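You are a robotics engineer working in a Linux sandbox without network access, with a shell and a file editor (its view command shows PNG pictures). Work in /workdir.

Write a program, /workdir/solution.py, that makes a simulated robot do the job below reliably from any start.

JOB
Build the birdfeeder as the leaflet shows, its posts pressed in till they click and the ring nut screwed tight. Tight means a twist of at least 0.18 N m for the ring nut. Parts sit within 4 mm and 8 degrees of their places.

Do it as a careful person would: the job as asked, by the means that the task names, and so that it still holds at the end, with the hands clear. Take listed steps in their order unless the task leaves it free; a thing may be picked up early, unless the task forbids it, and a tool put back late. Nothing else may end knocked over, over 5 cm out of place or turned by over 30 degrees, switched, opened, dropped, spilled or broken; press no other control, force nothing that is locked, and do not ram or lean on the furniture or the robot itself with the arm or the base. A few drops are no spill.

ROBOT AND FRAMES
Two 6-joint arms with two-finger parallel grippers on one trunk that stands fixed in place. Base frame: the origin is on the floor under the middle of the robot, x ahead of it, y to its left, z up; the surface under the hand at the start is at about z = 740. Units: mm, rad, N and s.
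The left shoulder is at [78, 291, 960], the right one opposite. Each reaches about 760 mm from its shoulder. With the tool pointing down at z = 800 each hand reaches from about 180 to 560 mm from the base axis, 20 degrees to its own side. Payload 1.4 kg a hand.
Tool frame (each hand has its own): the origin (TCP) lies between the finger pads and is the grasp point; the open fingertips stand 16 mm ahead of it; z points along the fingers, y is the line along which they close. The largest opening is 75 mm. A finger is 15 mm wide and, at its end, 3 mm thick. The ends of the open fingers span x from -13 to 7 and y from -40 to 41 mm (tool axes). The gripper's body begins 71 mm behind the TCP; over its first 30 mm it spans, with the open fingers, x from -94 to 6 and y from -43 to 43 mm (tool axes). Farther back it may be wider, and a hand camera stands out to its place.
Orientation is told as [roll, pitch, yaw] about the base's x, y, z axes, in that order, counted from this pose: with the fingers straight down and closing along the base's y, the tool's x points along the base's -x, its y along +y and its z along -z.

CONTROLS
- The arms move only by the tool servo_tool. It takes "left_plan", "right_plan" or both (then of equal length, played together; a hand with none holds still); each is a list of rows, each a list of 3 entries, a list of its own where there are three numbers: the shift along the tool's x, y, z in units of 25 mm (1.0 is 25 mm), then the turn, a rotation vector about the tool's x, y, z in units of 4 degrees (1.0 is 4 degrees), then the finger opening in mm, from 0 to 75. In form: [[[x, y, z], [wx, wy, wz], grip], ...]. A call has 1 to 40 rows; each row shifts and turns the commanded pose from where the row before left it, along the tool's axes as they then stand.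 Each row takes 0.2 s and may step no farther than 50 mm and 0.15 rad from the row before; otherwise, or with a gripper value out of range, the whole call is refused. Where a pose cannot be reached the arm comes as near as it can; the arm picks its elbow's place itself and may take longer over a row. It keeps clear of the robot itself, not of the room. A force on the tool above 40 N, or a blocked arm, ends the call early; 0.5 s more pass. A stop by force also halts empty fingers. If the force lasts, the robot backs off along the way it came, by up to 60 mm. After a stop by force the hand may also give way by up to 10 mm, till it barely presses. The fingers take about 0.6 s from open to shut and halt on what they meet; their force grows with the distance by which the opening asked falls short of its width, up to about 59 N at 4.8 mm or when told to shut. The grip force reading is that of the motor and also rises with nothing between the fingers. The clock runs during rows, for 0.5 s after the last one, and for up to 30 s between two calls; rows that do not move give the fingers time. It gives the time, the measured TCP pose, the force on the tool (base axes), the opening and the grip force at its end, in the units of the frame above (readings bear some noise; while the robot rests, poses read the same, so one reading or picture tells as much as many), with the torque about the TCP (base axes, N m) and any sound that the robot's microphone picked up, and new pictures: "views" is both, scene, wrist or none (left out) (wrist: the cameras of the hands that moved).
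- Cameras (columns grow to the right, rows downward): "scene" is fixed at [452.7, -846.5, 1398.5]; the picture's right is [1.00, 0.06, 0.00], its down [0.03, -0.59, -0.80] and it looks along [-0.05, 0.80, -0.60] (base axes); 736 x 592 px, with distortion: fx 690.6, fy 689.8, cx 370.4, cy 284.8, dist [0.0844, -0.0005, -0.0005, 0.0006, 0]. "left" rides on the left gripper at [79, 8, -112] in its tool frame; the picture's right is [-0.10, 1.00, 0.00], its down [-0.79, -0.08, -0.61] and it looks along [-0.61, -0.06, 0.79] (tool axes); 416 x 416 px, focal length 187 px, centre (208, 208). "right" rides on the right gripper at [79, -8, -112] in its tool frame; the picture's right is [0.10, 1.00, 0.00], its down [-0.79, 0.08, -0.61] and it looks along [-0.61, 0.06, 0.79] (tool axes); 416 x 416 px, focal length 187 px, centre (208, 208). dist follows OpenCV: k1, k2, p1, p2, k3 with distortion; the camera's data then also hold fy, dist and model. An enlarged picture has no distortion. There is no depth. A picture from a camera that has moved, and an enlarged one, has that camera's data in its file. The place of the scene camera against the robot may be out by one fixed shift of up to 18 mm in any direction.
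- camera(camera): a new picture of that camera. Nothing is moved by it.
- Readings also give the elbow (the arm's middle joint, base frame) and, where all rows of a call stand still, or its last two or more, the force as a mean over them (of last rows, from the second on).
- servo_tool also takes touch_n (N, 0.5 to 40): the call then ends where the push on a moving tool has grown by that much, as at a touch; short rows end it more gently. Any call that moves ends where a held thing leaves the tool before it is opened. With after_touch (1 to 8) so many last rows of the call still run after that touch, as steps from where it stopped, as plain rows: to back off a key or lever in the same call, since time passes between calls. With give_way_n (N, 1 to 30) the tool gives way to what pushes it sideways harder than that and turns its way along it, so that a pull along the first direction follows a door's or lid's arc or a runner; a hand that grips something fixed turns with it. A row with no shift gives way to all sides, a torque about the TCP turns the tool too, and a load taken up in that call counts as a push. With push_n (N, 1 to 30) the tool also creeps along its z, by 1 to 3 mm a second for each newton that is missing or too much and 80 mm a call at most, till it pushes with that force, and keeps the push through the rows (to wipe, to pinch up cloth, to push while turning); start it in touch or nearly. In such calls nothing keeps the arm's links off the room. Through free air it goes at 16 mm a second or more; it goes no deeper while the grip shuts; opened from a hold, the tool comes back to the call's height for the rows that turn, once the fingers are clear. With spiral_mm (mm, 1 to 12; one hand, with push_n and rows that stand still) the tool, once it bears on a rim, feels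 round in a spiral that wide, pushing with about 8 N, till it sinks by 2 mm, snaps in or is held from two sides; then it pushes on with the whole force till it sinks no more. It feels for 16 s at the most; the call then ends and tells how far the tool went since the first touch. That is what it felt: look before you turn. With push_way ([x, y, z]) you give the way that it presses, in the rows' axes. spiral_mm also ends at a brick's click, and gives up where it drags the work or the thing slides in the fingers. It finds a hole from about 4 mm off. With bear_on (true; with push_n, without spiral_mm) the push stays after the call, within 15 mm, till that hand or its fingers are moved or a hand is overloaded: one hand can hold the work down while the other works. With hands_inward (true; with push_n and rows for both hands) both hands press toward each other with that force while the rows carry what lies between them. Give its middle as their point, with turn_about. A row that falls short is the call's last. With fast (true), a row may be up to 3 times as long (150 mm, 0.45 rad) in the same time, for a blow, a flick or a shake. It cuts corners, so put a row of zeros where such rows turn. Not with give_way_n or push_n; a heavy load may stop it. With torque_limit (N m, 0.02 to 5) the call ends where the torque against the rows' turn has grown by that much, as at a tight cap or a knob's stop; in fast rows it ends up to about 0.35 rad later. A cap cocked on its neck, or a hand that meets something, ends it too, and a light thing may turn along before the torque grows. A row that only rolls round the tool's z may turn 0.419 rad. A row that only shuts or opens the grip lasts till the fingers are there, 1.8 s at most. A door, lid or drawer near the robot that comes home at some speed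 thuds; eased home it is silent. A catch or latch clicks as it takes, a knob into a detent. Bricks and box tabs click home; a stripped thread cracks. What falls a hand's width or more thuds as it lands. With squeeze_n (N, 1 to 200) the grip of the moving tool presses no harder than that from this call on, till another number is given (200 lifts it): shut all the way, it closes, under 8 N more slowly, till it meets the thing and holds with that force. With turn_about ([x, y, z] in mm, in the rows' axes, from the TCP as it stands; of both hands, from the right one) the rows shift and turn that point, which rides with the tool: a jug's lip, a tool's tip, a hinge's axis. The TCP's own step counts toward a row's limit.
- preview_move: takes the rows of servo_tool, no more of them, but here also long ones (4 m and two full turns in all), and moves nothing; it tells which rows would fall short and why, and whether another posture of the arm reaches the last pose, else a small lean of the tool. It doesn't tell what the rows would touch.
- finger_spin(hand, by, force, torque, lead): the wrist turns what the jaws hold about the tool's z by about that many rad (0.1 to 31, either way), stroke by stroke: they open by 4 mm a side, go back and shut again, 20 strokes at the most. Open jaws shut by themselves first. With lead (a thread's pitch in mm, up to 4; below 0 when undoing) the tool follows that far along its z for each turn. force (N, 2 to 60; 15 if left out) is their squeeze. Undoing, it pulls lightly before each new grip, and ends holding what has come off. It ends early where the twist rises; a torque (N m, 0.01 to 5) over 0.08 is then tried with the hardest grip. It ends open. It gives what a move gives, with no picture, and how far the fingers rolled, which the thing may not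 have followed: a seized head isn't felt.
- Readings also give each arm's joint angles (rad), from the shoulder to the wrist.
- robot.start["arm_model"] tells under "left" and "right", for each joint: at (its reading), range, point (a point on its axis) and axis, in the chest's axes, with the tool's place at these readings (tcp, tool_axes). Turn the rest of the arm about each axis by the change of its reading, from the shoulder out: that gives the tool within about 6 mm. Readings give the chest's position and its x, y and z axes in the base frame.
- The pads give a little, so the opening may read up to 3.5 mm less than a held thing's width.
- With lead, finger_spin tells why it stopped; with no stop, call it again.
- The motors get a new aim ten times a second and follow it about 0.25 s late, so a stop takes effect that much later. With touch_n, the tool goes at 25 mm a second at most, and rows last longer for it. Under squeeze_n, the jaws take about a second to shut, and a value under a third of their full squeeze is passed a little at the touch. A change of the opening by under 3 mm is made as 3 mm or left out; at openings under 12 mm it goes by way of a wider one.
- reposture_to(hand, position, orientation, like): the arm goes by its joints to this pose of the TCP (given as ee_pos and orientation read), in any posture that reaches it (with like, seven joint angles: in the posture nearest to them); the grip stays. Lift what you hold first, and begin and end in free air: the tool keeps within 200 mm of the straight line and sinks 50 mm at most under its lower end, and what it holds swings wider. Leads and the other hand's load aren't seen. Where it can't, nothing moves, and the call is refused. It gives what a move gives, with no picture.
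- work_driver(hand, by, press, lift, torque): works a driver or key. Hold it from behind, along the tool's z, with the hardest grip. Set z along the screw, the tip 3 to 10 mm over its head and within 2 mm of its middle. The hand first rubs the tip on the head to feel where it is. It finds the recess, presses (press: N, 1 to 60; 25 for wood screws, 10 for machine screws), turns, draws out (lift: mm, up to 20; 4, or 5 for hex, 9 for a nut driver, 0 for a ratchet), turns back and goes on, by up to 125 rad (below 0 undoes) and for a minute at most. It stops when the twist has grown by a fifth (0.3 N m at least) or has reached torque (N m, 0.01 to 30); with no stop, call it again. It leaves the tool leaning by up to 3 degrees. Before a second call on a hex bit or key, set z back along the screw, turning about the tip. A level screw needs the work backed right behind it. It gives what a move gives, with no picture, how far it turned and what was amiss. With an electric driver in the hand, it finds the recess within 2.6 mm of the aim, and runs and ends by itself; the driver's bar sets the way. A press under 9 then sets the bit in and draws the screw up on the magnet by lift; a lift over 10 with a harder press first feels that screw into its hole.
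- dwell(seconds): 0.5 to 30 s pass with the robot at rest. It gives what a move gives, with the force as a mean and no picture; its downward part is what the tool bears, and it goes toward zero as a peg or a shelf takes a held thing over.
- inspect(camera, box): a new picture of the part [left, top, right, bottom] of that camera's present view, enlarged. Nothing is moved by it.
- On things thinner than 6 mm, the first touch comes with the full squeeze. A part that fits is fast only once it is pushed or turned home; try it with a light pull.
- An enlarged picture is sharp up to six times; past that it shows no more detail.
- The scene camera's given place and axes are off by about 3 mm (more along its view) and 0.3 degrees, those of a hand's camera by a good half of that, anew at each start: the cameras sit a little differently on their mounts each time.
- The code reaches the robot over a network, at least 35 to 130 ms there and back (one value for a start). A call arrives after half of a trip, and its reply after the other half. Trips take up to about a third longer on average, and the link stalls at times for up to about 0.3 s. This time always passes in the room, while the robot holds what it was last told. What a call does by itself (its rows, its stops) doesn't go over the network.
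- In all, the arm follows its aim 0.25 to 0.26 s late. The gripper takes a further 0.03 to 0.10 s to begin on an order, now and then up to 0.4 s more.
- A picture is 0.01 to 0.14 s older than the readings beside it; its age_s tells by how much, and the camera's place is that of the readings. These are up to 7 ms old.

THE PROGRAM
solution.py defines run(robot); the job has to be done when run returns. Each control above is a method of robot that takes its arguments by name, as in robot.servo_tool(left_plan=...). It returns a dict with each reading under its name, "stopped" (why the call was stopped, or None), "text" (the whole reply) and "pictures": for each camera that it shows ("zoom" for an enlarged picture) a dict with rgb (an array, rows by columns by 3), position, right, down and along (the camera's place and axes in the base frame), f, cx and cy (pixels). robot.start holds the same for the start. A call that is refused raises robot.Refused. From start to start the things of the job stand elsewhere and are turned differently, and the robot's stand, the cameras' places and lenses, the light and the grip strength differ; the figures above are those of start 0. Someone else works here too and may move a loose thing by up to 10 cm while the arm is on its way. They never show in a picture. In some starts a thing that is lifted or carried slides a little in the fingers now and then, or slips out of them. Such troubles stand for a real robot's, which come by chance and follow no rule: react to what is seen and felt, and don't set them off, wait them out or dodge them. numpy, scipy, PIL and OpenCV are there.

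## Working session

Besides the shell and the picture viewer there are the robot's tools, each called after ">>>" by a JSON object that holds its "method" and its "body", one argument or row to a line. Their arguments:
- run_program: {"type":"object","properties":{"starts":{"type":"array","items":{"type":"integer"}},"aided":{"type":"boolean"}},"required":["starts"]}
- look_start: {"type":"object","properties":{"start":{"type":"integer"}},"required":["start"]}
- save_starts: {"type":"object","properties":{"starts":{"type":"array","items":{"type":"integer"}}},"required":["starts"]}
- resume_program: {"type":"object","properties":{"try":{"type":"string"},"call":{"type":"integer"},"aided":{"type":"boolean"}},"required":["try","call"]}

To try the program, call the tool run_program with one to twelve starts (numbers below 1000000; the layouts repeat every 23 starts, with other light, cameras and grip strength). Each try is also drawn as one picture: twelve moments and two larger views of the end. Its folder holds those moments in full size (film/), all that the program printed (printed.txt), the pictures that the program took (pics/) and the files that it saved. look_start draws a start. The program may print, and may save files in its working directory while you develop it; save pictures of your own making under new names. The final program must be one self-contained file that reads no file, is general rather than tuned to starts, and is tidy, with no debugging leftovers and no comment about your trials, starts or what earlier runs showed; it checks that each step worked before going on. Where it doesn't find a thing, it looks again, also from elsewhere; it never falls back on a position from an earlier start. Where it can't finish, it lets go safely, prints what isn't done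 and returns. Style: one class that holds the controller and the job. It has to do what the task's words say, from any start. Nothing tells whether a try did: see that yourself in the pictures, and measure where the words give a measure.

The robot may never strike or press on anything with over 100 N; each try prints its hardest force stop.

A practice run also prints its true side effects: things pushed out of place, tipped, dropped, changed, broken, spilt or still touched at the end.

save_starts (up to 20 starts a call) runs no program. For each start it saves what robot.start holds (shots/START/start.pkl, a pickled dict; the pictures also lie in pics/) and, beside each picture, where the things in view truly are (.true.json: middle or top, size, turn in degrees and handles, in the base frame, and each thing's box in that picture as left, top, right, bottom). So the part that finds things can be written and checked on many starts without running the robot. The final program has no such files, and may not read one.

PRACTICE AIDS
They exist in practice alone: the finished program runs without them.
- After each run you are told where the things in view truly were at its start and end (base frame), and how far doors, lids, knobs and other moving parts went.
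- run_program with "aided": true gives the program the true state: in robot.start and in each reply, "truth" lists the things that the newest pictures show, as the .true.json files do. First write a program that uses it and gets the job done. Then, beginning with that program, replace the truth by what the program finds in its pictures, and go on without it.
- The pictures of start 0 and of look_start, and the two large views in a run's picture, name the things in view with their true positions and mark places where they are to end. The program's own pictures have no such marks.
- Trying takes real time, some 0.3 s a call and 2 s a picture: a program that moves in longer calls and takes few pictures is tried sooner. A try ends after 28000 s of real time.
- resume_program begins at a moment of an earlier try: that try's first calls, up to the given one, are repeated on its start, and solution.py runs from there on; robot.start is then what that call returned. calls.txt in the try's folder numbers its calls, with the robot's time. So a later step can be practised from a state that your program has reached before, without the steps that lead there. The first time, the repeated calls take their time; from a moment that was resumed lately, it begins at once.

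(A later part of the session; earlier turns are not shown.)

```bash
cd /workdir && cat src/d_plan.py
```

```text
# ---------------------------------------------------------------- planning

HOVER, STROKE_OPENING, TWIST = 50, 50.0, 0.36
PAD = np.array(list(product(np.linspace(-6, 7, 14), np.linspace(-6, 16, 23))))
ROUND = radians(np.arange(0, 360, 15))
TILTS = radians([-35, -25, -12, 0, 12, 24, 35, 45, 55, 65, 78, 90])


def pinch(point, headings, width, depth, cost=0.0, lean=0.0):
    """Ways to close the fingers on a point of a part, along lines with these headings.
    Fingers that come with a lean roll the part square to themselves."""
    return [Record(point=np.array(point, float), width=width, depth=depth, cost=cost, lean=lean,
                   across=np.array([cos(a), sin(a), 0])) for a in headings]


def kind_of(pinches, turns, mouth, clear=0.0, drop=0.0, throat=4.0):
    """How a part is held, and the turns that leave it alike. Heights above its seat: where it meets
    its guide, where it is clear of the feeder, and from where it may slide home by itself."""
    return Record(pinches=sum(pinches, []), turns=about(2, np.array(turns)), mouth=mouth,
                  clear=max(clear, mouth), drop=drop, inside=mouth - throat)


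QUARTERS, HALVES, ACROSS = ROUND[::6], ROUND[::12], ROUND[6::12]
SEAT = Record(cone=FLOOR, post=FLOOR, pane=FLOOR + 15, cup=FLOOR, perch=FLOOR, frame=FLOOR + POST_SHOULDER,
              roof=FLOOR + POST_SHOULDER + 6, washer=206.5, nut=217.2)
WASHER_TOP = SEAT.washer + 5
CROWN = joined(shape_of(lathe(0, 0, SEAT.washer, ROD_TOP, 2.9, 2.9, 14)), (SHAPES['roof'], shift(z=SEAT.roof)))
CAPPED_CROWN = joined(CROWN, (SHAPES['washer'], shift(z=SEAT.washer)))
KINDS = {
    'cone': kind_of([pinch((0, 0, 34.5), ROUND, 18, 7)], ROUND, ROD_TOP - SEAT.cone, drop=130),
    'post': kind_of([pinch((0, 0, 112), QUARTERS, 18, 13), pinch((0, 0, 131.3), ROUND, 10, 4.6, 3)],
                    QUARTERS, SOCKET_TOP - SEAT.post),
    'pane': kind_of([pinch((x, 0, 96), ACROSS, 3, 12, abs(x) / 20) for x in (-28, -14, 0, 14, 28)]
                    + [pinch((x, 0, z), ACROSS, 3, 12, 3) for x in (-28, 28) for z in (66, 81)], HALVES,
                    FLOOR + POST_TOP - SEAT.pane, drop=70, throat=14.5),
    'cup': kind_of([pinch((0, 0, 25), ROUND, 39, 5)], ROUND, RIM - SEAT.cup, throat=12),
    'perch': kind_of([pinch((x, 0, 36), ACROSS, 12, 8, abs(x) / 20 + 12 * abs(sin(2 * lean)), lean)
                      for x in (-40, -20, 0, 20, 40) for lean in radians([0, 14, -14, 28, -28])],
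                     HALVES, RIM - SEAT.perch),
    'frame': kind_of([pinch((44.5 * cos(a) - x * sin(a), 44.5 * sin(a) + x * cos(a), 6), HALVES + a, 29, 5,
                            abs(x) / 10) for a in QUARTERS for x in (-14, 0, 14)],
                     QUARTERS, POST_TOP - POST_SHOULDER, ROD_TOP - SEAT.frame),
    'roof': kind_of([pinch((0, 0, 56.5), ROUND, 29, 9)], QUARTERS, ROD_TOP - SEAT.roof, throat=12),
    'washer': kind_of([pinch((0, 0, 2.5), ROUND, 26, 2.5)], ROUND, ROD_TOP - SEAT.washer),
    'nut': kind_of([pinch((0, 0, 28 + 3 * sin(a) ** 2), [a], 6.2 + 22.6 * abs(cos(a)), 6) for a in ROUND],
                   ROUND, ROD_TOP - SEAT.nut, throat=3),
}


def seats(kind):
    """Where the parts of a kind belong, in the base's frame."""
    places = {'post': [about(2, a) @ shift(45, 45) for a in QUARTERS],
              'pane': [about(2, a) @ shift(0, 45) for a in QUARTERS],
              'perch': [about(2, a) @ shift(0, 107) for a in QUARTERS],
              'cup': [shift(79 * k, -79) for k in SIGNS]}.get(kind, [np.eye(4)])
    return [place @ shift(z=getattr(SEAT, kind)) for place in places]


def pad_poses(below, above):
    """Tool poses, one for each tilt, whose pads reach so far below the origin and lie evenly about it."""
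    frames = about(1, pi - TILTS)
    ahead, up = (frames[:, k, (0, 2)] @ PAD.T for k in (0, 2))
    lowest = up.min(1)
    touching = up <= lowest[:, None] + below + above
    return shift(-(ahead * touching).sum(1) / touching.sum(1), 0, -lowest - below) @ frames


def ways_to_take(kind, where):
    """Tool poses for taking a part that lies at where, with the fingertips kept above the table,
    and the grips that come of them; both in the part's frame."""
    rows = []
    for way in KINDS[kind].pinches:
        point, across = carry(where, way.point), where[:3, :3] @ way.across
        if abs(across[2]) < 0.135:
            tools = pad_poses(min(way.depth, point[2] - TABLE - 0.8), way.depth)
            square_on = inv(where) @ shift(*point) @ about(2, np.arctan2(-across[0], across[1]))
            rows += zip(square_on @ about(0, way.lean) @ tools, square_on @ tools,
                        [way.width] * len(TILTS), way.cost + np.abs(TILTS - 0.15) * 2)
    if not rows:
        raise RuntimeError('the %s lies so that it cannot be gripped' % kind)
    return Record(**dict(zip(('picks', 'grips', 'widths', 'costs'), map(np.array, zip(*rows)))))


def clearance(balls, obstacles, enough=30.0):
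    """For each set of balls, how near it comes to the table or to a (shape, pose) obstacle."""
    points, radii = balls[..., :3].reshape(-1, 3), balls[..., 3].ravel()
    room = np.minimum(points[:, 2] - radii - TABLE + np.where(radii < 5, 10, 0), enough)
    for shape, where in obstacles:
        reach = np.abs(where[:3, :3]) @ (shape.high - shape.low) / 2 + enough
        near = np.arange(len(points))
        for axis, middle in zip((1, 0, 2), carry(where, shape.middle)[[1, 0, 2]]):
            near = near[np.abs(points[near, axis] - middle) < reach[axis] + radii[near]]
        if len(near):
            room[near] = np.minimum(room[near], distance(shape, carry(inv(where), points[near])) - radii[near])
    return room.reshape(balls.shape[:-1]).min(-1)


def merit(model, tools, openings, obstacles, enough=7.0):
    """How well the arm can stand at tool poses: up to enough, and -inf where it can't."""
    rows = np.c_[tools.reshape(-1, 16), np.broadcast_to(openings, tools.shape[:-2]).ravel()]
    joints = joints_for(model, tools.reshape(-1, 4, 4))
    spare, out = leeway(joints), np.full(len(rows), -np.inf)
    usable = np.flatnonzero(spare > 0.09)
    _, first, same = np.unique(np.round(rows[usable] @ np.sqrt(np.arange(2, 19)), 5),
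                               return_index=True, return_inverse=True)
    first = usable[first]
    for opening in np.unique(rows[first, 16]):
        chosen = first[rows[first, 16] == opening]
        for part in np.array_split(chosen, len(chosen) // 300 + 1):
            out[part] = clearance(arm_balls(model, joints[part], hand_balls(model.side, opening)), obstacles, enough)
    out[usable] = out[first][same]
    out = np.where(out > 1, out - 16 * np.maximum(0.3 - spare, 0), -np.inf)
    return out.reshape(tools.shape[:-2])


def pick_merits(model, ways, kind, where, obstacles):
    """How well the arm can take a part that lies at where, and lift it, in each of the ways."""
    tools, openings = where @ ways.picks, np.minimum(ways.widths + 12, 75)
    value = merit(model, tools, openings, obstacles + [(SHAPES[kind], where)], 4) + 3
    for height in np.linspace(0, HOVER, 4):
        good = np.isfinite(value)
        value[good] = np.minimum(value[good], merit(model, shift(z=height) @ tools[good], openings[good], obstacles))
    return value - ways.costs


def place_merits(model, grips, widths, goals, obstacles, kind=None):
    """For each grip and goal, the merit of coming down to it, and the height to let go at.
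    The goals are the seats of a kind of part, or else places on the table."""
    hover, drop = (KINDS[kind].clear + 20, KINDS[kind].drop) if kind else (HOVER, 0)
    tools = goals[None] @ grips[:, None]
    openings = np.broadcast_to(widths[:, None] + 7.0, tools.shape[:2])
    value = np.full(tools.shape[:2], np.inf)
    best, release = -value, np.zeros_like(value)
    for height in np.linspace(hover, 0, int(hover // 14) + 2):
        good = value > -np.inf
        value[good] = np.minimum(value[good], merit(model, shift(z=height) @ tools[good], openings[good], obstacles))
        if height <= drop:
            better = value - height / 10 > best
            best[better], release[better] = value[better] - height / 10, height
    return best, release


def widest_stroke(model, foot, obstacles):
    """The worth of the best clockwise stroke round the ring of the nut on the rod, and its tool poses from the nut's foot."""
    tools = yaws(360, 5)[::-1, None] @ shift(z=EYE) @ pad_poses(8, 8)
    value = np.minimum(*(merit(model, shift(*foot + (0, 0, z)) @ tools, STROKE_OPENING, obstacles) for z in (0, 8)))
    value = np.minimum.accumulate([np.roll(value, -k, 0) for k in range(31)]) + np.arange(31)[:, None, None]
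    length, first, tilt = np.unravel_index(value.argmax(), value.shape)
    return value.max(), np.roll(tools[:, tilt], -first, 0)[:length + 1]


def route(model, start, goal, tool_balls, obstacles, random):
    """Corner points of a way through the joints' space that keeps clear of things, or None."""
    def room(joints):
        return clearance(arm_balls(model, joints, tool_balls), obstacles, 16)

    ends = np.array([start, goal])
    at_ends = room(ends)

    def clear(joints):
        away = norm((joints[:, None] - ends) * LEVERS, axis=2)
        return room(joints) >= np.minimum((at_ends - 1 + 0.12 * away).min(1), 15)

    def passable(a, b):
        return clear(np.linspace(a, b, int(norm((b - a) * LEVERS) / 9) + 2)).all()

    if passable(start, goal):
        return ends
    tools = links(model, ends)[3]
    nodes = [ends] + [joints_for(model, away) for step in (25, 60, 110, 170)
                      for away in (shift(z=step) @ tools, tools @ shift(z=-step))]
    for count, spread in ((0, 0), (20, 60), (60, 100), (150, 150)):
        between = start + np.outer(random.uniform(-0.2, 1.2, count).clip(0, 1), goal - start) - (0, 0.25, 0.15, 0, 0, 0)
        nodes.append(between + random.normal(size=(count, 6)) * spread / np.maximum(LEVERS, 300))
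        points = np.vstack(nodes)[2:].clip(LOW + 0.09, HIGH - 0.09)
        points = np.vstack([ends, points[clear(points)]])
        cost = norm((points[:, None] - points) * LEVERS, axis=2) + 20
        proven = set()
        for _ in range(250):
            before = dijkstra(cost, indices=1, return_predecessors=True)[1]
            way = [0]
            while way[-1] > 1 or way == [0]:
                way.append(before[way[-1]])
            if way[-1] < 0:
                break
            for edge in zip(way, way[1:]):
                if edge not in proven and not passable(*points[list(edge)]):
                    cost[edge] = cost[edge[::-1]] = np.inf
                    cost[list(edge)] += 10
                    break
                proven.add(edge)
            else:
                return points[way]
    return None
```

```bash
cd /workdir && cat src/e_class.py
```

```text
# ---------------------------------------------------------------- the job

class Builder:
    """Moves the arms, keeps track of the parts and builds the feeder. A step that fails raises RuntimeError."""

    def __init__(self, robot):
        self.robot, self.reading = robot, robot.start
        self.random = np.random.default_rng(0)
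        self.things, self.arms = [], []
        for name, side in (('left', 1), ('right', -1)):
            arm = Record(name=name, side=side, plain=arm_model(side), model=arm_model(side), opening=75.0,
                         load=None, parked=False, table=None, sightings=[])
            arm.aim = arm.read = read_pose(robot.start, name)
            arm.mount = arm.first_mount = arm.told_mount = inv(arm.read) @ camera_pose(robot.start['pictures'][name])
            self.arms.append(arm)

    # ------------------------------------------------------------ where things are

    def note(self, reply):
        self.reading = reply
        for arm in self.arms:
            arm.read = read_pose(reply, arm.name)

    def joints(self, arm):
        return joints_for(arm.plain, arm.read)

    def tool(self, arm):
        return links(arm.model, self.joints(arm))[3]

    def width(self, arm):
        return self.reading[arm.name + '_width']

    def balls(self, arm):
        return arm_balls(arm.model, self.joints(arm), hand_balls(arm.side, self.width(arm)))

    def other(self, arm):
        return self.arms[arm is self.arms[0]]

    def all_of(self, kind):
        return [thing for thing in self.things if thing.kind == kind and not thing.lost]

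    @property
    def base(self):
        return self.things[0]

    def missing(self):
        return [kind for kind, count in COUNTS.items() if len(self.all_of(kind)) < count]

    def add(self, kind, where, holder=None):
        """Notes a thing that was found, which may be one that had been lost."""
        lost = [thing for thing in self.things if thing.kind == kind and thing.lost]
        if lost:
            return self.move(lost[0], where)
        thing = Record(kind=kind, pose=where, holder=holder, grip=None, lost=False)
        self.things.insert(0 if kind == 'base' else len(self.things), thing)
        for part, places in RACK_PLACES.items() if kind == 'rack' else ():
            for place in places:
                self.add(part, where @ place, thing)

    def move(self, thing, where):
        """Notes that a thing, with all that it holds, stands at where."""
        for part in self.things:
            if part.holder is thing:
                part.pose = where @ inv(thing.pose) @ part.pose
        thing.pose, thing.lost = where, False

    def standing(self, *without):
        """The things that stand about, as (shape, pose)."""
        return [(SHAPES[thing.kind], thing.pose) for thing in self.things
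                if thing.grip is None and not (thing.holder or thing).lost
                and not any(thing is other for other in without)]

    def whole(self, thing):
        """A thing's shape together with the parts that stand firmly in it, and all of these things."""
        parts = [part for part in self.things if part.holder is thing]
        kinds = [part.kind for part in parts]
        if 'roof' in kinds:
            return CAPPED_CROWN if 'washer' in kinds else CROWN, [thing] + [part for part in parts if part.kind != 'nut']
        parts = [part for part in parts if part.kind == 'post' or thing.kind == 'rack']
        return joined(SHAPES[thing.kind], *((SHAPES[part.kind], inv(thing.pose) @ part.pose) for part in parts)), [thing] + parts

    def obstacles(self, arm=None, *without):
        """What the arms must keep clear of; for one arm, the other arm too."""
        shapes = [CHEST] + [shape for kind, shape in UNSEEN.items() if not self.all_of(kind)]
        if arm:
            coarse = np.array([(-20, 0, -10, 40), (-44, 0, -70, 65), (-44, 0, -150, 40), (60, 0, -121, 45)], float)
            balls = arm_balls(self.other(arm).model, self.joints(self.other(arm)), coarse)
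            shapes.append(shape_of(*(lathe(x, y, z - r, z + r, r, r) for x, y, z, r in balls)))
        return self.standing(*without) + [(shape, np.eye(4)) for shape in shapes]

    # ------------------------------------------------------------ moving

    def play(self, arm, aims, pace=48.0, **options):
        """Sends the hand through commanded poses, by at most pace mm a row. Returns whether it was stopped short."""
        poses, arm.parked = [arm.aim], False
        for aim in aims:
            start, step = poses[-1], gap(poses[-1], aim)
            count = int(max(norm(step[:3]) / pace, norm(step[3:]) / 0.14)) + 1
            poses += [nudged(start, step * k / count, start[:3, 3]) for k in range(1, count + 1)]
        for first in range(0, len(poses) - 1, 40):
            part = np.array(poses[first:first + 41])
            rows = [[list(step[:3, 3] / 25), list(turn_of(step) / radians(4)), float(arm.opening)]
                    for step in inv(part[:-1]) @ part[1:]]
            try:
                self.note(self.robot.servo_tool(**{arm.name + '_plan': rows}, **options))
            except self.robot.Refused as refusal:
                raise RuntimeError(str(refusal)) from None
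            arm.aim = part[-1]
            if self.reading['stopped'] or 'out of reach' in self.reading['text']:
                arm.aim = arm.read
                return True
        return False

    def glide(self, arm, aim, pace=20.0, **options):
        """Moves the commanded pose straight to aim."""
        return self.play(arm, [aim], pace, **options)

    def aim_for(self, arm, tool):
        return links(arm.plain, joints_for(arm.model, tool))[3]

    def reach(self, arm, tool, pace=20.0, **options):
        """Moves the hand straight to a true pose."""
        return self.glide(arm, self.aim_for(arm, tool), pace, **options)

    def creep(self, arm, step, rows=3):
        """Moves the commanded joints slowly by a step."""
        start = joints_for(arm.plain, arm.aim)
        return self.play(arm, links(arm.plain, np.linspace(start, start + step, rows + 1)[1:])[3])

    def lack(self, arm, tool):
        return joints_for(arm.model, tool) - self.joints(arm)

    def step(self, arm, tool, rise=0.0, gain=1.0):
        """Moves briskly to a true pose, making up for the arm's lag. The joints stick least if the
        hand is on its way down already, or else rises first."""
        aim = links(arm.plain, joints_for(arm.plain, arm.aim) + gain * self.lack(arm, tool))[3]
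        change = gap(arm.aim, shift(z=rise) @ aim)
        if norm(change[:3]) > 35 or norm(change[3:]) > 0.1:
            self.glide(arm, shift(z=max(rise, 8)) @ aim, 12)
        if self.play(arm, [shift(z=height) @ aim for height in ((rise, rise, rise / 2, 0) if rise else (0,))]):
            raise RuntimeError('the %s hand met something' % arm.name)

    def travel(self, arm, tool):
        """Takes the hand and its load to a true pose, round whatever is in the way."""
        balls = hand_balls(arm.side, max(self.width(arm), arm.opening))
        if arm.load:
            balls = np.vstack([balls, placed_balls(inv(arm.load.grip), balls_of(SHAPES[arm.load.kind]))])
        corners = route(arm.model, self.joints(arm), joints_for(arm.model, tool), balls,
                        self.obstacles(arm), self.random)
        if corners is None:
            raise RuntimeError('there is no free way for the %s hand' % arm.name)
        aims = links(arm.plain, np.vstack([np.linspace(a, b, 200) for a, b in zip(corners, corners[1:])]))[3]
        steps = inv(aims[:-1]) @ aims[1:]
        effort = np.maximum(norm(steps[:, :3, 3], axis=1) / 36, norm(turn_of(steps), axis=1) / 0.125)
        effort = np.r_[0, np.cumsum(effort)]
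        to_corner = np.abs(effort[:, None] - np.r_[effort[::200], effort[-1]]).min(1)
        rows = np.r_[0, np.cumsum(np.diff(effort) / np.minimum(0.25 + 0.75 * to_corner[1:], 1))]
        picks = np.searchsorted(rows, np.linspace(0, rows[-1], int(rows[-1]) + 2)[1:]).clip(0, len(aims) - 1)
        slack = gap(arm.aim, aims[0])
        if norm(slack[:3]) > 8 or norm(slack[3:]) > 0.02:
            self.glide(arm, aims[0])
        if self.play(arm, aims[np.r_[picks, -1]]):
            raise RuntimeError('the %s arm was stopped on its way' % arm.name)

    def set_fingers(self, arm, opening, squeeze=200):
        arm.opening = opening
        self.play(arm, [arm.aim], squeeze_n=squeeze)

    def park(self, arm):
        if not arm.parked:
            self.travel(arm, shift(250, 440 * arm.side, 1030) @ pointing(0.4 * arm.side, 0.25))
            arm.parked = True

    # ------------------------------------------------------------ looking

    def look(self, arm, points=None):
        """A picture from the hand's camera, enlarged round the points if any are given."""
        if points is None:
            picture = self.robot.camera(camera=arm.name)['pictures'][arm.name]
        else:
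            spots = pixels(self.lens(arm), points).clip(0, PICTURE)
            half = np.clip(np.ptp(spots, axis=0).max() / 2 + 4, PICTURE / 12, PICTURE / 2)
            middle = ((spots.min(0) + spots.max(0)) / 2).clip(half, PICTURE - half)
            box = np.r_[middle - half, middle + half].clip(0, PICTURE)
            picture = self.robot.inspect(camera=arm.name, box=[float(side) for side in box])['pictures']['zoom']
        arm.read = camera_pose(picture) @ inv(arm.told_mount)
        return view_of(picture, self.tool(arm) @ arm.mount, np.vstack([
            placed_balls(self.tool(arm), hand_balls(arm.side, self.width(arm))), self.balls(self.other(arm))]))

    def lens(self, arm):
        whole = self.robot.start['pictures'][arm.name]
        return Record(camera=self.tool(arm) @ arm.mount, f=whole['f'], centre=(whole['cx'], whole['cy']))

    def look_at(self, arm, kind, poses, margin):
        """An enlarged picture of a thing that has one of these poses, give or take the margin."""
        corners = np.vstack(hulls(FULL_RACK if kind == 'rack' else SHAPES[kind]))
        if kind == 'base':
            corners = corners[corners[:, 2] <= RIM]
        corners = carry(np.array(poses), corners).reshape(-1, 3)
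        return self.look(arm, np.vstack([corners + (margin * i, margin * j, 0) for i, j in CORNERS]))

    def gazes(self, arm, point, distances, tilts=range(-10, 40, 15), asides=(0,)):
        """Free poses from which the hand's camera has the point above the fingertips, the nearest first."""
        azimuth = np.arctan2(point[1] - 300 * arm.side, point[0] - 60)
        heading, tilt, far, aside = np.array(list(product(radians(range(-80, 81, 20)), radians(tilts),
                                                          distances, asides))).T
        seen = arm.mount[:3, 3] + far[:, None] * unit(np.outer(aside, (0, 1, 0)) + (-0.24, 0, 0.97))
        tools = shift(*point) @ pointing(azimuth + heading, tilt) @ shift(*-seen.T)
        eyes = (tools @ arm.mount)[:, :3, 3]
        screens = [(shape, where) for shape, where in self.standing() if shape.high[2] > 100 > len(shape.blocks) * 20]
        good = merit(arm.model, tools, 75, self.obstacles(arm) + [(LEAFLET, np.eye(4))], 25) > 20
        good &= tools[:, 2, 3] > TABLE + 100
        for shape, where in screens:
            good &= ~hidden(shape, carry(inv(where), point), carry(inv(where), eyes), 6)
        tools = tools[good]
        return tools[np.argsort(norm((joints_for(arm.model, tools) - self.joints(arm)) * LEVERS, axis=1))]

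    def patches(self, view, table, kind):
        """Guesses at things of this kind in the view, apart from the things that are known."""
        masks, free = colours(view, table)
        known = np.zeros(free.shape, np.uint8)
        for shape, where in self.standing():
            for corners in hulls(shape):
                spots = pixels(view, carry(where, corners)).clip(-2000, 2000)
                cv2.fillConvexPoly(known, cv2.convexHull(np.int32(spots)), 1)
        known = cv2.dilate(known, np.ones((int(view.f / 45) | 1,) * 2, np.uint8)) > 0
        return guesses(view, masks[kind] & ~known, free & ~known, SOLIDS[kind], attitudes(kind))

    def identify(self, arm, kind, guesses):
        """Looks closely at the guesses for a patch. Returns the fit if such a thing truly is there."""
        view = self.look_at(arm, kind, [guess.pose for guess in guesses], 12)
        patches = self.patches(view, arm.table, kind)
        if not patches:
            return None
        starts = [option.pose for option in patches[0]]
        if kind == 'base':
            starts = starts[0] @ yaws(360, 90)
        shape = FULL_RACK if kind == 'rack' else SHAPES[kind]
        depth, tilt = {'nut': (3, 10), 'base': (10, 3), 'rack': (10, 3)}.get(kind, (4, 1.5))
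        best = max((fit([shadowless(view) if kind == 'nut' else view], shape, start, (12, 12, depth, tilt, tilt, 8),
                        self.standing(), 14, reaches=FAR) for start in starts), key=lambda r: r.count * r.quality ** 2)
        best.score = patches[0][0].score
        middle = carry(best.pose, SHAPES[kind].middle)
        apart = clearance(np.r_[middle, 0][None, None], self.standing())[0] > 1
        if kind == 'nut':
            likely = best.score > 0.6 and best.quality > 0.45
        else:
            likely = best.score > 0.3 and best.quality > 0.65
        return best if likely and apart and within_reach(middle) and best.count > len(shape.edges) / 4 else None

    def scan(self, arm, kinds):
        """Adds the things of these kinds that the hand's camera can make out from where it is."""
        view = self.look(arm)
        arm.table = table_tint(view)
        for kind in kinds:
            for options in self.patches(view, arm.table, kind)[:COUNTS[kind] + 1]:
                middle = carry(options[0].pose, SHAPES[kind].middle)
                near = norm((middle - view.camera[:3, 3])[:2]) < 1.7 * (view.camera[2, 3] - TABLE)
                if kind in self.missing() and options[0].score > 0.25 and within_reach(middle) and near:
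                    found = self.identify(arm, kind, options)
                    if found:
                        self.add(kind, found.pose)
        return view

    def search(self, kinds, near=(400, 0)):
        """Looks over the table, beginning near a place, till no thing of these kinds is missing."""
        spots = [np.array([x, y, TABLE]) for x in (240, 400, 560, 700) for y in range(-525, 526, 150)]
        for variety in (1, 30):
            unseen = list(spots)
            while unseen and set(kinds) & set(self.missing()):
                unseen.sort(key=lambda spot: norm(spot[:2] - near))
                spot = unseen.pop(0)
                arm = self.arms[int(spot[1] < 0)]
                self.park(self.other(arm))
                tools = self.gazes(arm, spot, (270, 320, 380, 450))[:variety]
                if len(tools):
                    arm.opening = 75.0
                    self.travel(arm, self.random.choice(tools))
                    view = self.scan(arm, [kind for kind in self.missing() if kind in kinds])
                    unseen = [spot for spot in unseen if norm(spot - view.camera[:3, 3]) > 400 or not in_sight(
                        view, spot + [(70 * i, 70 * j, 40) for i, j in CORNERS], self.standing()).all()]
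        return not set(kinds) & set(self.missing())

    # ------------------------------------------------------------ calibrating

    def calibrate_mount(self, arm):
        """Finds the camera's true place on the hand from its view of the fingers."""
        tool = self.tool(arm)
        view = self.look(arm, carry(tool, [(7, -48, 16), (7, 48, 16), (7, 0, -30)]))
        view.camera, view.balls = arm.mount, view.balls[:0]
        found = fit([view], fingers_shape(self.width(arm)), np.eye(4), (3, 3, 3, 0.15, 0.15, 0.15),
                    search=14, anchor=np.zeros(3), reaches=FAR)
        if found.quality > 0.75:
            arm.mount = arm.first_mount = inv(found.pose) @ arm.mount
        return found.quality > 0.75

    def calibrate(self, arm, landmark, count):
        """Finds how the arm truly stands against its readings, from views of a thing on the table."""
        self.park(self.other(arm))
        shape = SHAPES[landmark.kind]
        sightings, tried = [], [self.joints(arm)]
        while len(sightings) < count and len(tried) < 3 * count:
            middle = carry(landmark.pose, (*shape.middle[:2], 20))
            tools = self.gazes(arm, middle, (250, 300, 360), range(-10, 60, 15))
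            if not len(tools):
                break
            joints = joints_for(arm.model, tools)
            novelty = norm((joints[:, None] - tried) * (1, 1, 1, 1, 1, 0.5), axis=2).min(1)
            choice = (novelty - np.linspace(0, 0.3, len(tools))).argmax() if len(tried) > 1 else 0
            self.travel(arm, tools[choice])
            tried.append(joints[choice])
            view = self.look_at(arm, landmark.kind, [landmark.pose], 15)
            found = fit([view], shape, landmark.pose, (20, 20, 20, 4, 4, 4), self.standing(landmark), 40, reaches=FAR)
            if found.quality < 0.5:
                self.refind(landmark, arm)
            if found.quality < 0.7 or found.count < len(shape.edges) / 3:
                continue
            spread = 0.5 if landmark is self.base else 1.2
            sightings.append((self.joints(arm), inv(view.camera) @ found.pose, len(arm.sightings), spread))
            model, mount, misses = calibration(arm.side, arm.first_mount, arm.sightings + sightings)
            if misses[len(arm.sightings):].max() > 4.5 * spread:
                sightings = []
                self.move(landmark, level(found.pose))
            else:
                arm.model, arm.mount = model, mount
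                self.move(landmark, level(self.tool(arm) @ mount @ sightings[-1][1]))
        arm.sightings += sightings
        return len(sightings) == count

    def refind(self, thing, arm):
        """Looks for a thing that isn't where it was."""
        thing.lost = True
        self.scan(arm, [thing.kind])
        if not self.search([thing.kind], thing.pose[:2, 3]):
            raise RuntimeError('the %s cannot be found' % thing.kind)

    def survey(self):
        for arm in self.arms:
            self.park(arm)
            for heading in (0.8, -0.3, 1.2):
                if self.calibrate_mount(arm):
                    break
                self.travel(arm, shift(250, 440 * arm.side, 1030) @ pointing(heading * arm.side, 0.1))
        if not self.search(['base', 'rack']):
            raise RuntimeError('the base and the rack cannot be found')
        for arm in self.arms[::-1]:
            if not self.calibrate(arm, self.base, 7):
                raise RuntimeError('the base cannot be seen well')
            if arm.side < 0:
                self.calibrate(arm, self.all_of('rack')[0], 3)
        self.search(['frame', 'roof'], (450, 400))
        for thing in sorted(self.all_of('frame') + self.all_of('roof'), key=lambda thing: thing.kind)[:1]:
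            self.calibrate(self.arms[int(thing.pose[1, 3] < 0)], thing, 3)
        self.search(COUNTS, (300, 500))
```

```bash
cd /workdir && cat src/f_job.py src/g_nut.py src/h_main.py
```

```text
    # ------------------------------------------------------------ measuring parts

    def measure(self, arm, thing):
        """Finds anew, from close by, where a standing thing is. Returns whether it is still about there."""
        anchor = carry(inv((thing.holder or thing).pose) @ thing.pose, SHAPES[thing.kind].middle)
        thing = thing.holder or thing
        shape, parts = self.whole(thing)
        view = self.look_at(arm, thing.kind, [thing.pose], 10)
        view = shadowless(view) if thing.kind == 'nut' else view
        tilt = {'nut': 10, 'rack': 1}.get(thing.kind, 2)
        found = locate([view], shape, rested(thing.kind, thing.pose), (8, 8, 3, tilt, tilt, 6),
                       self.standing(*parts), anchor, 12)
        if thing.kind == 'nut':
            found = fit([view], shape, rested('nut', found.pose), (3, 3, 0.3, 0.3, 0.3, 3), self.standing(thing), 6)
        if found.quality > 0.55 and found.count > 25:
            self.move(thing, found.pose)
        return found.quality > 0.55 and found.count > 25

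    def fit_feeder(self, view, spread, anchor, slide):
        """Fits the base, with the posts that are fast in it, to a view; slide is how many mm to search."""
        shape, parts = self.whole(self.base)
        loads = [(SHAPES[arm.load.kind], self.load_pose(arm)) for arm in self.arms if arm.load]
        return locate([view], shape, self.base.pose, spread, self.standing(*parts) + loads, anchor, slide)

    def base_seen(self, arm, point):
        """Where this arm's camera has the base, with most care for a point in the base's frame."""
        points = np.array([(125 * i, 125 * j, 10) for i, j in CORNERS] + [point + (0, 0, 20)])
        found = self.fit_feeder(self.look(arm, carry(self.base.pose, points)), (10, 10, 4, 1, 1, 3), point, 18)
        if found.quality < 0.6 or found.count < 50:
            raise RuntimeError('the base was not where it had been')
        return found.pose

    def load_pose(self, arm):
        return self.tool(arm) @ inv(arm.load.grip)

    def close_up(self, arm, plan):
        """A picture of the load and of the guide below it."""
        points = np.vstack([carry(self.load_pose(plan.arm), np.vstack(hulls(SHAPES[plan.thing.kind]))),
                            carry(self.base.pose, plan.mouth - (0, 0, 20))])
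        if plan.thing.kind == 'roof':
            points = np.vstack([points, carry(self.base.pose, [(90 * i, 90 * j, 0) for i, j in CORNERS])])
        return self.look(arm, np.vstack([points + 12 * np.array(corner) for corner in product(SIGNS, repeat=3)]))

    def fit_grip(self, arm, views):
        """Finds how the load lies in the fingers. Returns whether it could."""
        thing, back = arm.load, inv(self.tool(arm))
        views = [Record(**{**vars(view), 'camera': back @ view.camera, 'balls': placed_balls(back, view.balls)})
                 for view in views]
        screens = [(other, back @ where) for other, where in self.standing()]
        shape, spread, anchor = SHAPES[thing.kind], (2.5, 1.5, 2.5, 1.5, 4, 1.5), thing.grip[:3, 3]
        found = locate(views, shape, inv(thing.grip), spread, screens, anchor, 5, 0.7, (0, 2))
        for axis, swing in product((1, 0), radians([10, -10, 20, -20, 30, -30, 42, -42])):
            if found.quality < 0.65:
                other = locate(views, shape, about(axis, swing) @ inv(thing.grip), spread, screens, anchor, 10, 0, (0, 2))
                found = other if other.count * other.quality > 1.15 * found.count * found.quality else found
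        if found.quality > 0.5 and found.count > 30:
            thing.grip = inv(found.pose)
        return found.quality > 0.5 and found.count > 30

    def measure_load(self, plan):
        """Finds how the load stands to its place, from both hands' cameras. Returns whether it could."""
        arm, spread = plan.arm, (2, 2, 1.5, 0.15, 0.15, 0.5)
        own = self.close_up(arm, plan)
        if plan.thing.kind != 'roof':
            found = self.fit_feeder(own, spread, plan.mouth, 4)
            if found.quality > 0.5:
                self.move(self.base, found.pose)
            if plan.eye is None:
                return found.quality > 0.5
        side = self.close_up(self.other(arm), plan)
        side.camera = self.base.pose @ plan.eye
        found = self.fit_feeder(side, spread, plan.mouth, 4)
        if found.quality > 0.5:
            plan.eye = inv(found.pose) @ side.camera
        side.camera = self.base.pose @ plan.eye
        if plan.thing.kind != 'roof':
            return self.fit_grip(arm, [own, side])
        held = self.fit_grip(arm, [own])
        found = locate([side], SHAPES['roof'], self.load_pose(arm), (6, 6, 4, 1, 1, 1), (), np.zeros(3), 12)
        if held and found.quality > 0.6:
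            self.move(self.base, self.load_pose(arm) @ inv(found.pose) @ self.base.pose)
        return held and found.quality > 0.6

    def lookouts(self, plan, height):
        """Poses of the other hand from which it sees the load from the side at this height, the best first."""
        arm, eye, kind = plan.arm, self.other(plan.arm), KINDS[plan.thing.kind]
        shape, where = SHAPES[plan.thing.kind], self.base.pose @ shift(z=height) @ plan.place
        tools = np.array([self.goal(plan, height) for height in (height, plan.release, kind.clear + 25)])
        if merit(arm.model, tools[:1], plan.width, self.obstacles())[0] == -np.inf:
            return []
        balls = arm_balls(arm.model, joints_for(arm.model, tools), hand_balls(arm.side, plan.width))
        own = unit(where[:3, 3] - (tools[0] @ arm.mount)[:3, 3])
        gazes = self.gazes(eye, where[:3, 3], (260, 310, 370, 440), range(-10, 80, 12), (-0.6, 0, 0.6))
        values, lens, others = np.zeros(len(gazes)), self.lens(eye), np.vstack(balls)
        for k, tool in enumerate(gazes):
            mine = arm_balls(eye.model, joints_for(eye.model, tool), hand_balls(eye.side, 75))
            room = (cdist(mine[:, :3], others[:, :3]) - mine[:, 3:] - others[:, 3]).min()
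            view = Record(**{**vars(lens), 'camera': tool @ eye.mount}, balls=balls[0], rgb=np.zeros((PICTURE, PICTURE)))
            ray = where[:3, 3] - view.camera[:3, 3]
            angle = norm(np.cross(unit(ray), own))
            if room > 25 and unit(ray)[2] < -0.3 and angle > 0.4:
                seen = len(samples(view, shape, where, self.standing())[0])
                values[k] = min(room / 25 - 1, 1) * (seen > 20) * seen * angle * np.sqrt(np.hypot(*ray[:2])) / norm(ray)
        return gazes[np.argsort(-values)[:np.count_nonzero(values)]]

    def watch(self, plan, gazes):
        """Brings the other hand to the first of the poses from which it can make out the base."""
        eye = self.other(plan.arm)
        for tool in gazes[:12:4]:
            try:
                self.travel(eye, tool)
                plan.eye = inv(self.base_seen(eye, plan.mouth)) @ self.lens(eye).camera
                return
            except RuntimeError:
                continue
        raise RuntimeError('the %s cannot be watched' % plan.thing.kind)

    # ------------------------------------------------------------ taking and placing

    def plan(self, things, places, kind=None, bonus=0):
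        """The best way to take one of the things and to bring it to one of the places in the base's frame."""
        best = Record(value=-np.inf)
        for thing, arm in product(things, self.arms):
            obstacles, ways = self.obstacles(None, thing), ways_to_take(thing.kind, thing.pose)
            taking = pick_merits(arm.model, ways, thing.kind, thing.pose, obstacles)
            good = np.flatnonzero(taking > -np.inf)
            if len(good):
                placing, release = place_merits(arm.model, ways.grips[good], ways.widths[good],
                                                self.base.pose @ places, obstacles, kind)
                value = taking[good, None] + placing + bonus
                i, j = np.unravel_index(value.argmax(), value.shape)
                if value[i, j] > best.value:
                    best = Record(value=value[i, j], thing=thing, arm=arm, pick=ways.picks[good[i]], place=places[j],
                                  grip=ways.grips[good[i]], width=ways.widths[good[i]], release=release[i, j],
                                  relay=kind is None)
        return best

    def free_spots(self, thing):
        """Places on the table, in the base's frame, where the thing could lie as it lies now."""
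        shape = SHAPES[thing.kind]
        radius = norm(shape.high - shape.low) / 2 + 25
        spots = np.array([(x, y, TABLE + 10) for x in range(260, 561, 50) for y in range(-520, 521, 65)])
        room = np.min([distance(other, carry(inv(where), spots)) for other, where in self.standing(thing)], 0)
        spots = spots[room > radius]
        spots = spots[np.argsort(norm(np.abs(spots[:, :2]) - (380, 250), axis=1))[:16]]
        rest = shift(*-carry(thing.pose, shape.middle)[:2]) @ thing.pose
        return (inv(self.base.pose) @ shift(*spots[:, :2].T)[:, None] @ yaws(360, 30) @ rest).reshape(-1, 4, 4)

    def plan_relay(self, thing, places):
        """The best way to lay the thing elsewhere, so that it can be brought to one of the places from there."""
        obstacles = self.obstacles(None, thing)
        spots, ways = self.free_spots(thing), ways_to_take(thing.kind, thing.pose)
        onward = np.full(len(spots), -np.inf)
        for arm in self.arms:
            placing = place_merits(arm.model, ways.grips, ways.widths, self.base.pose @ places, obstacles,
                                   thing.kind)[0].max(1) - ways.costs
            good = np.argsort(-placing)[:min(np.isfinite(placing).sum(), 40)]
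            taking = place_merits(arm.model, ways.picks[good], ways.widths[good] + 5, self.base.pose @ spots, obstacles)[0]
            onward = np.maximum(onward, (taking + placing[good, None]).max(0, initial=-np.inf))
        good = np.argsort(-onward)[:min(np.isfinite(onward).sum(), 40)]
        return self.plan([thing], spots[good], bonus=onward[good]) if len(good) else Record(value=-np.inf)

    def take(self, plan):
        arm, thing = plan.arm, plan.thing
        self.park(self.other(arm))
        arm.opening = min(plan.width + 12, 75)
        self.travel(arm, shift(z=HOVER) @ thing.pose @ plan.pick)
        if not self.measure(arm, thing):
            self.refind(thing.holder or thing, arm)
            raise RuntimeError('the %s was not where it had been' % thing.kind)
        tool = thing.pose @ plan.pick
        lowest = carry(tool, [(7, 0, 16), (-6, 0, 16)])[:, 2].min() - TABLE
        self.reach(arm, shift(z=18) @ tool, 12)
        self.step(arm, shift(z=8) @ tool)
        self.step(arm, shift(z=-1 - lowest) @ tool if thing.kind in ('washer', 'nut') and lowest < 4 else tool)
        self.set_fingers(arm, 0, 12 if thing.kind == 'cup' else 200)
        self.play(arm, [arm.aim] * 2)
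        held = self.tool(arm)
        thing.grip = plan.grip @ shift(*(inv(tool) @ held)[:3, 3] * (1, 0, 1))
        arm.load, thing.holder = thing, None
        self.glide(arm, shift(z=18) @ arm.aim, 6)
        self.reach(arm, shift(z=HOVER) @ held)
        if not (4 if thing.kind == 'nut' else max(plan.width - 4.5, 1)) < self.width(arm) < plan.width + 3:
            raise RuntimeError('the %s was not gripped well' % thing.kind)

    def goal(self, plan, height):
        """The tool's pose with the load so high above its place."""
        return self.base.pose @ shift(z=height) @ plan.place @ plan.thing.grip

    def offset(self, plan):
        """Where the load's foot is, from its place, in the base's axes."""
        return (inv(self.base.pose) @ self.load_pose(plan.arm) - plan.place)[:3, 3]

    def line_up(self, plan):
        arm, kind = plan.arm, KINDS[plan.thing.kind]
        plan.mouth = carry(plan.place, (0, 0, SHAPES[plan.thing.kind].low[2] + kind.mouth))
        for height in (kind.mouth + 5, kind.clear + 50, kind.clear + 110):
            gazes = self.lookouts(plan, height)
            if len(gazes):
                break
        self.travel(arm, self.goal(plan, max(height, kind.clear + 20)))
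        if plan.thing.kind != 'roof':
            self.move(self.base, self.base_seen(arm, plan.mouth))
        self.watch(plan, gazes)
        if not self.measure_load(plan):
            raise RuntimeError('the %s cannot be seen in the hand' % plan.thing.kind)
        if height > kind.clear + 20:
            plan.eye = None
        self.step(arm, self.goal(plan, kind.mouth + 9))
        self.measure_load(plan)

    def enter(self, plan):
        """Brings the load into the mouth of its guide."""
        arm, mouth, inside = plan.arm, KINDS[plan.thing.kind].mouth, KINDS[plan.thing.kind].inside
        self.step(arm, self.goal(plan, mouth + 2.5))
        for attempt in range(24):
            self.measure_load(plan)
            if norm(self.offset(plan)[:2]) < 0.8 + 0.1 * attempt:
                self.glide(arm, shift(z=inside - 2.5 - self.offset(plan)[2]) @ arm.aim, 5, touch_n=8)
                if self.offset(plan)[2] < inside:
                    return
                self.reach(arm, self.goal(plan, mouth + 12))
                self.reach(arm, self.goal(plan, mouth + 3), 5)
            else:
                self.step(arm, self.goal(plan, mouth + 2.5), 12, 0.8)
        raise RuntimeError('the %s does not go in' % plan.thing.kind)

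    def lower(self, plan):
        """Slides the load down its guide, to where it is let go."""
        arm = plan.arm
        for _ in range(4):
            self.reach(arm, self.goal(plan, plan.release - 3), 6, touch_n=12)
            if self.offset(plan)[2] < plan.release + 2:
                return
        raise RuntimeError('the %s is stuck' % plan.thing.kind)

    def press(self, plan):
        """Presses the load down till it clicks, and keeps the soft wrist from swerving."""
        arm, start = plan.arm, plan.arm.aim
        for _ in range(9):
            step = winding(arm.model, self.joints(arm), self.load_pose(arm)[:3, 3], (0, 0, -4))
            step += self.lack(arm, self.goal(plan, self.offset(plan)[2])) * (0, 0, 0, 0.7, 0.7, 0.7)
            if self.creep(arm, step) or self.reading.get('heard'):
                break
        clicked = bool(self.reading.get('heard'))
        self.glide(arm, start, 5)
        return clicked

    def let_go(self, plan, holder):
        arm, thing = plan.arm, plan.thing
        away = self.goal(plan, KINDS[thing.kind].clear + 20 if holder else HOVER)
        self.set_fingers(arm, plan.width + 7)
        self.play(arm, [arm.aim] * 2)
        arm.load, thing.grip, thing.holder, thing.pose = None, None, holder, self.base.pose @ plan.place
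        self.reach(arm, away, 12)

    def set_down(self, plan):
        """Lays the load on the table."""
        self.travel(plan.arm, self.goal(plan, HOVER))
        self.reach(plan.arm, self.goal(plan, 14), 12)
        self.step(plan.arm, self.goal(plan, 6))
        self.step(plan.arm, self.goal(plan, 0))
        self.let_go(plan, None)

    # ------------------------------------------------------------ screwing the nut

    def nut_height(self, arm, nut):
        """Finds anew where the feeder's top is, and how high the nut stands above the washer."""
        seat = np.array([0, 0, WASHER_TOP])
        view = self.look(arm, carry(self.base.pose, [seat + (30 * i, 30 * j, z) for i, j in CORNERS for z in (-40, 25)]))
        found = self.fit_feeder(view, (4, 4, 2, 0.7, 0.7, 3), seat, 8)
        if found.quality < 0.4:
            raise RuntimeError('the roof cannot be made out')
        self.move(self.base, found.pose)
        found = max((locate([view], BARREL, self.base.pose @ shift(z=WASHER_TOP + height), (0.7, 0.7, 2, 1, 1, 0.1),
                            [], np.zeros(3), 1) for height in (0, 3, 6)), key=lambda result: result.count * result.quality)
        if found.quality < 0.5:
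            raise RuntimeError('the nut is not on the rod')
        nut.pose = found.pose
        return (inv(self.base.pose) @ nut.pose)[2, 3] - WASHER_TOP

    def follow(self, arm, joints, **options):
        return self.play(arm, links(arm.plain, np.array(joints))[3], **options)

    def twist(self, arm):
        return self.reading[arm.name + '_torque'][2]

    def rehearse(self, arm, joints):
        """Makes a stroke with open fingers. Returns, along it, the joints' lag and the twist that friction feigns."""
        lags, twists = [np.zeros(6)], []
        for aim in joints:
            self.follow(arm, [aim + lags[-1]])
            lags.append(aim + lags[-1] - self.joints(arm))
            twists.append(self.twist(arm))
        return np.array(lags[1:]), np.array(twists)

    def tighten(self, arm, aims, twists):
        """Turns on step by step with the hardest grip. Returns whether the twist was reached."""
        self.set_fingers(arm, 0)
        felt = [0]
        for aim, friction in zip(aims, twists):
            self.follow(arm, [aim])
            felt.append(self.twist(arm) - friction)
            if min(felt[-2:]) > TWIST:
                return True
        return False

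    def screw(self, nut):
        """Screws the nut down and tight, stroke by stroke."""
        foot = carry(self.base.pose, (0, 0, WASHER_TOP))
        (_, tools), arm = max(((widest_stroke(arm.model, foot, self.obstacles(None, nut)), arm) for arm in self.arms),
                              key=lambda option: option[0][0])
        self.park(self.other(arm))
        arm.opening = STROKE_OPENING
        self.travel(arm, shift(*foot + (0, 0, 40)) @ tools[0])
        self.move(self.base, self.base_seen(arm, np.array([0, 0, WASHER_TOP])))
        self.reach(arm, shift(*nut.pose[:3, 3] + (0, 0, 3)) @ tools[0], 12)
        self.nut_height(arm, nut)
        joints = joints_for(arm.model, shift(*nut.pose[:3, 3]) @ tools)
        lags, twists = self.rehearse(arm, joints)
        newton = np.array([winding(arm.model, aim, nut.pose[:3, 3], (0, 0, -1)) for aim in joints])
        tight = snug = False
        for _ in range(45):
            self.set_fingers(arm, STROKE_OPENING)
            self.follow(arm, joints[norm((joints - self.joints(arm)) * LEVERS, axis=1).argmin()::-1])
            height = self.nut_height(arm, nut)
            if tight:
                break
            joints = joints_for(arm.model, shift(*nut.pose[:3, 3]) @ tools)
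            self.follow(arm, (joints + lags)[:2])
            self.set_fingers(arm, 0, 15)
            if (snug and height < 1.5) or height < 0.2:
                tight = self.tighten(arm, (joints + lags + 7 * newton)[2:], twists[2:])
                self.glide(arm, arm.read, 5)
            else:
                snug = self.follow(arm, (joints + lags + 2 * newton)[2:], torque_limit=0.25)
        self.reach(arm, shift(z=45) @ self.tool(arm), 12)
        if not tight or height > 1.2:
            raise RuntimeError('the nut is not screwed down tight')

    # ------------------------------------------------------------ the whole job

    def vacant(self, kind):
        """The seats for this kind of part that are still empty."""
        taken = [thing.pose[:2, 3] for thing in self.all_of(kind) if thing.holder is self.base]
        return [seat for seat in seats(kind) if all(norm((self.base.pose @ seat)[:2, 3] - spot) > 10 for spot in taken)]

    def choose(self, kind):
        """What to do next with a part of this kind. The far and the awkward seats are filled first."""
        loose = [thing for thing in self.all_of(kind) if thing.holder is not self.base]
        places = [seat @ KINDS[kind].turns for seat in self.vacant(kind)]
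        plans = [plan for plan in (self.plan(loose, turns, kind) for turns in places) if plan.value > -np.inf]
        if plans:
            return min(plans, key=lambda plan: plan.value - 0.05 * (self.base.pose @ plan.place)[0, 3])
        for thing, turns in product(loose, places):
            plan = self.plan_relay(thing, turns) if thing.holder is None else Record(value=-np.inf)
            if plan.value > -np.inf:
                return plan
        raise RuntimeError('the %s cannot be brought to its place' % kind)
```

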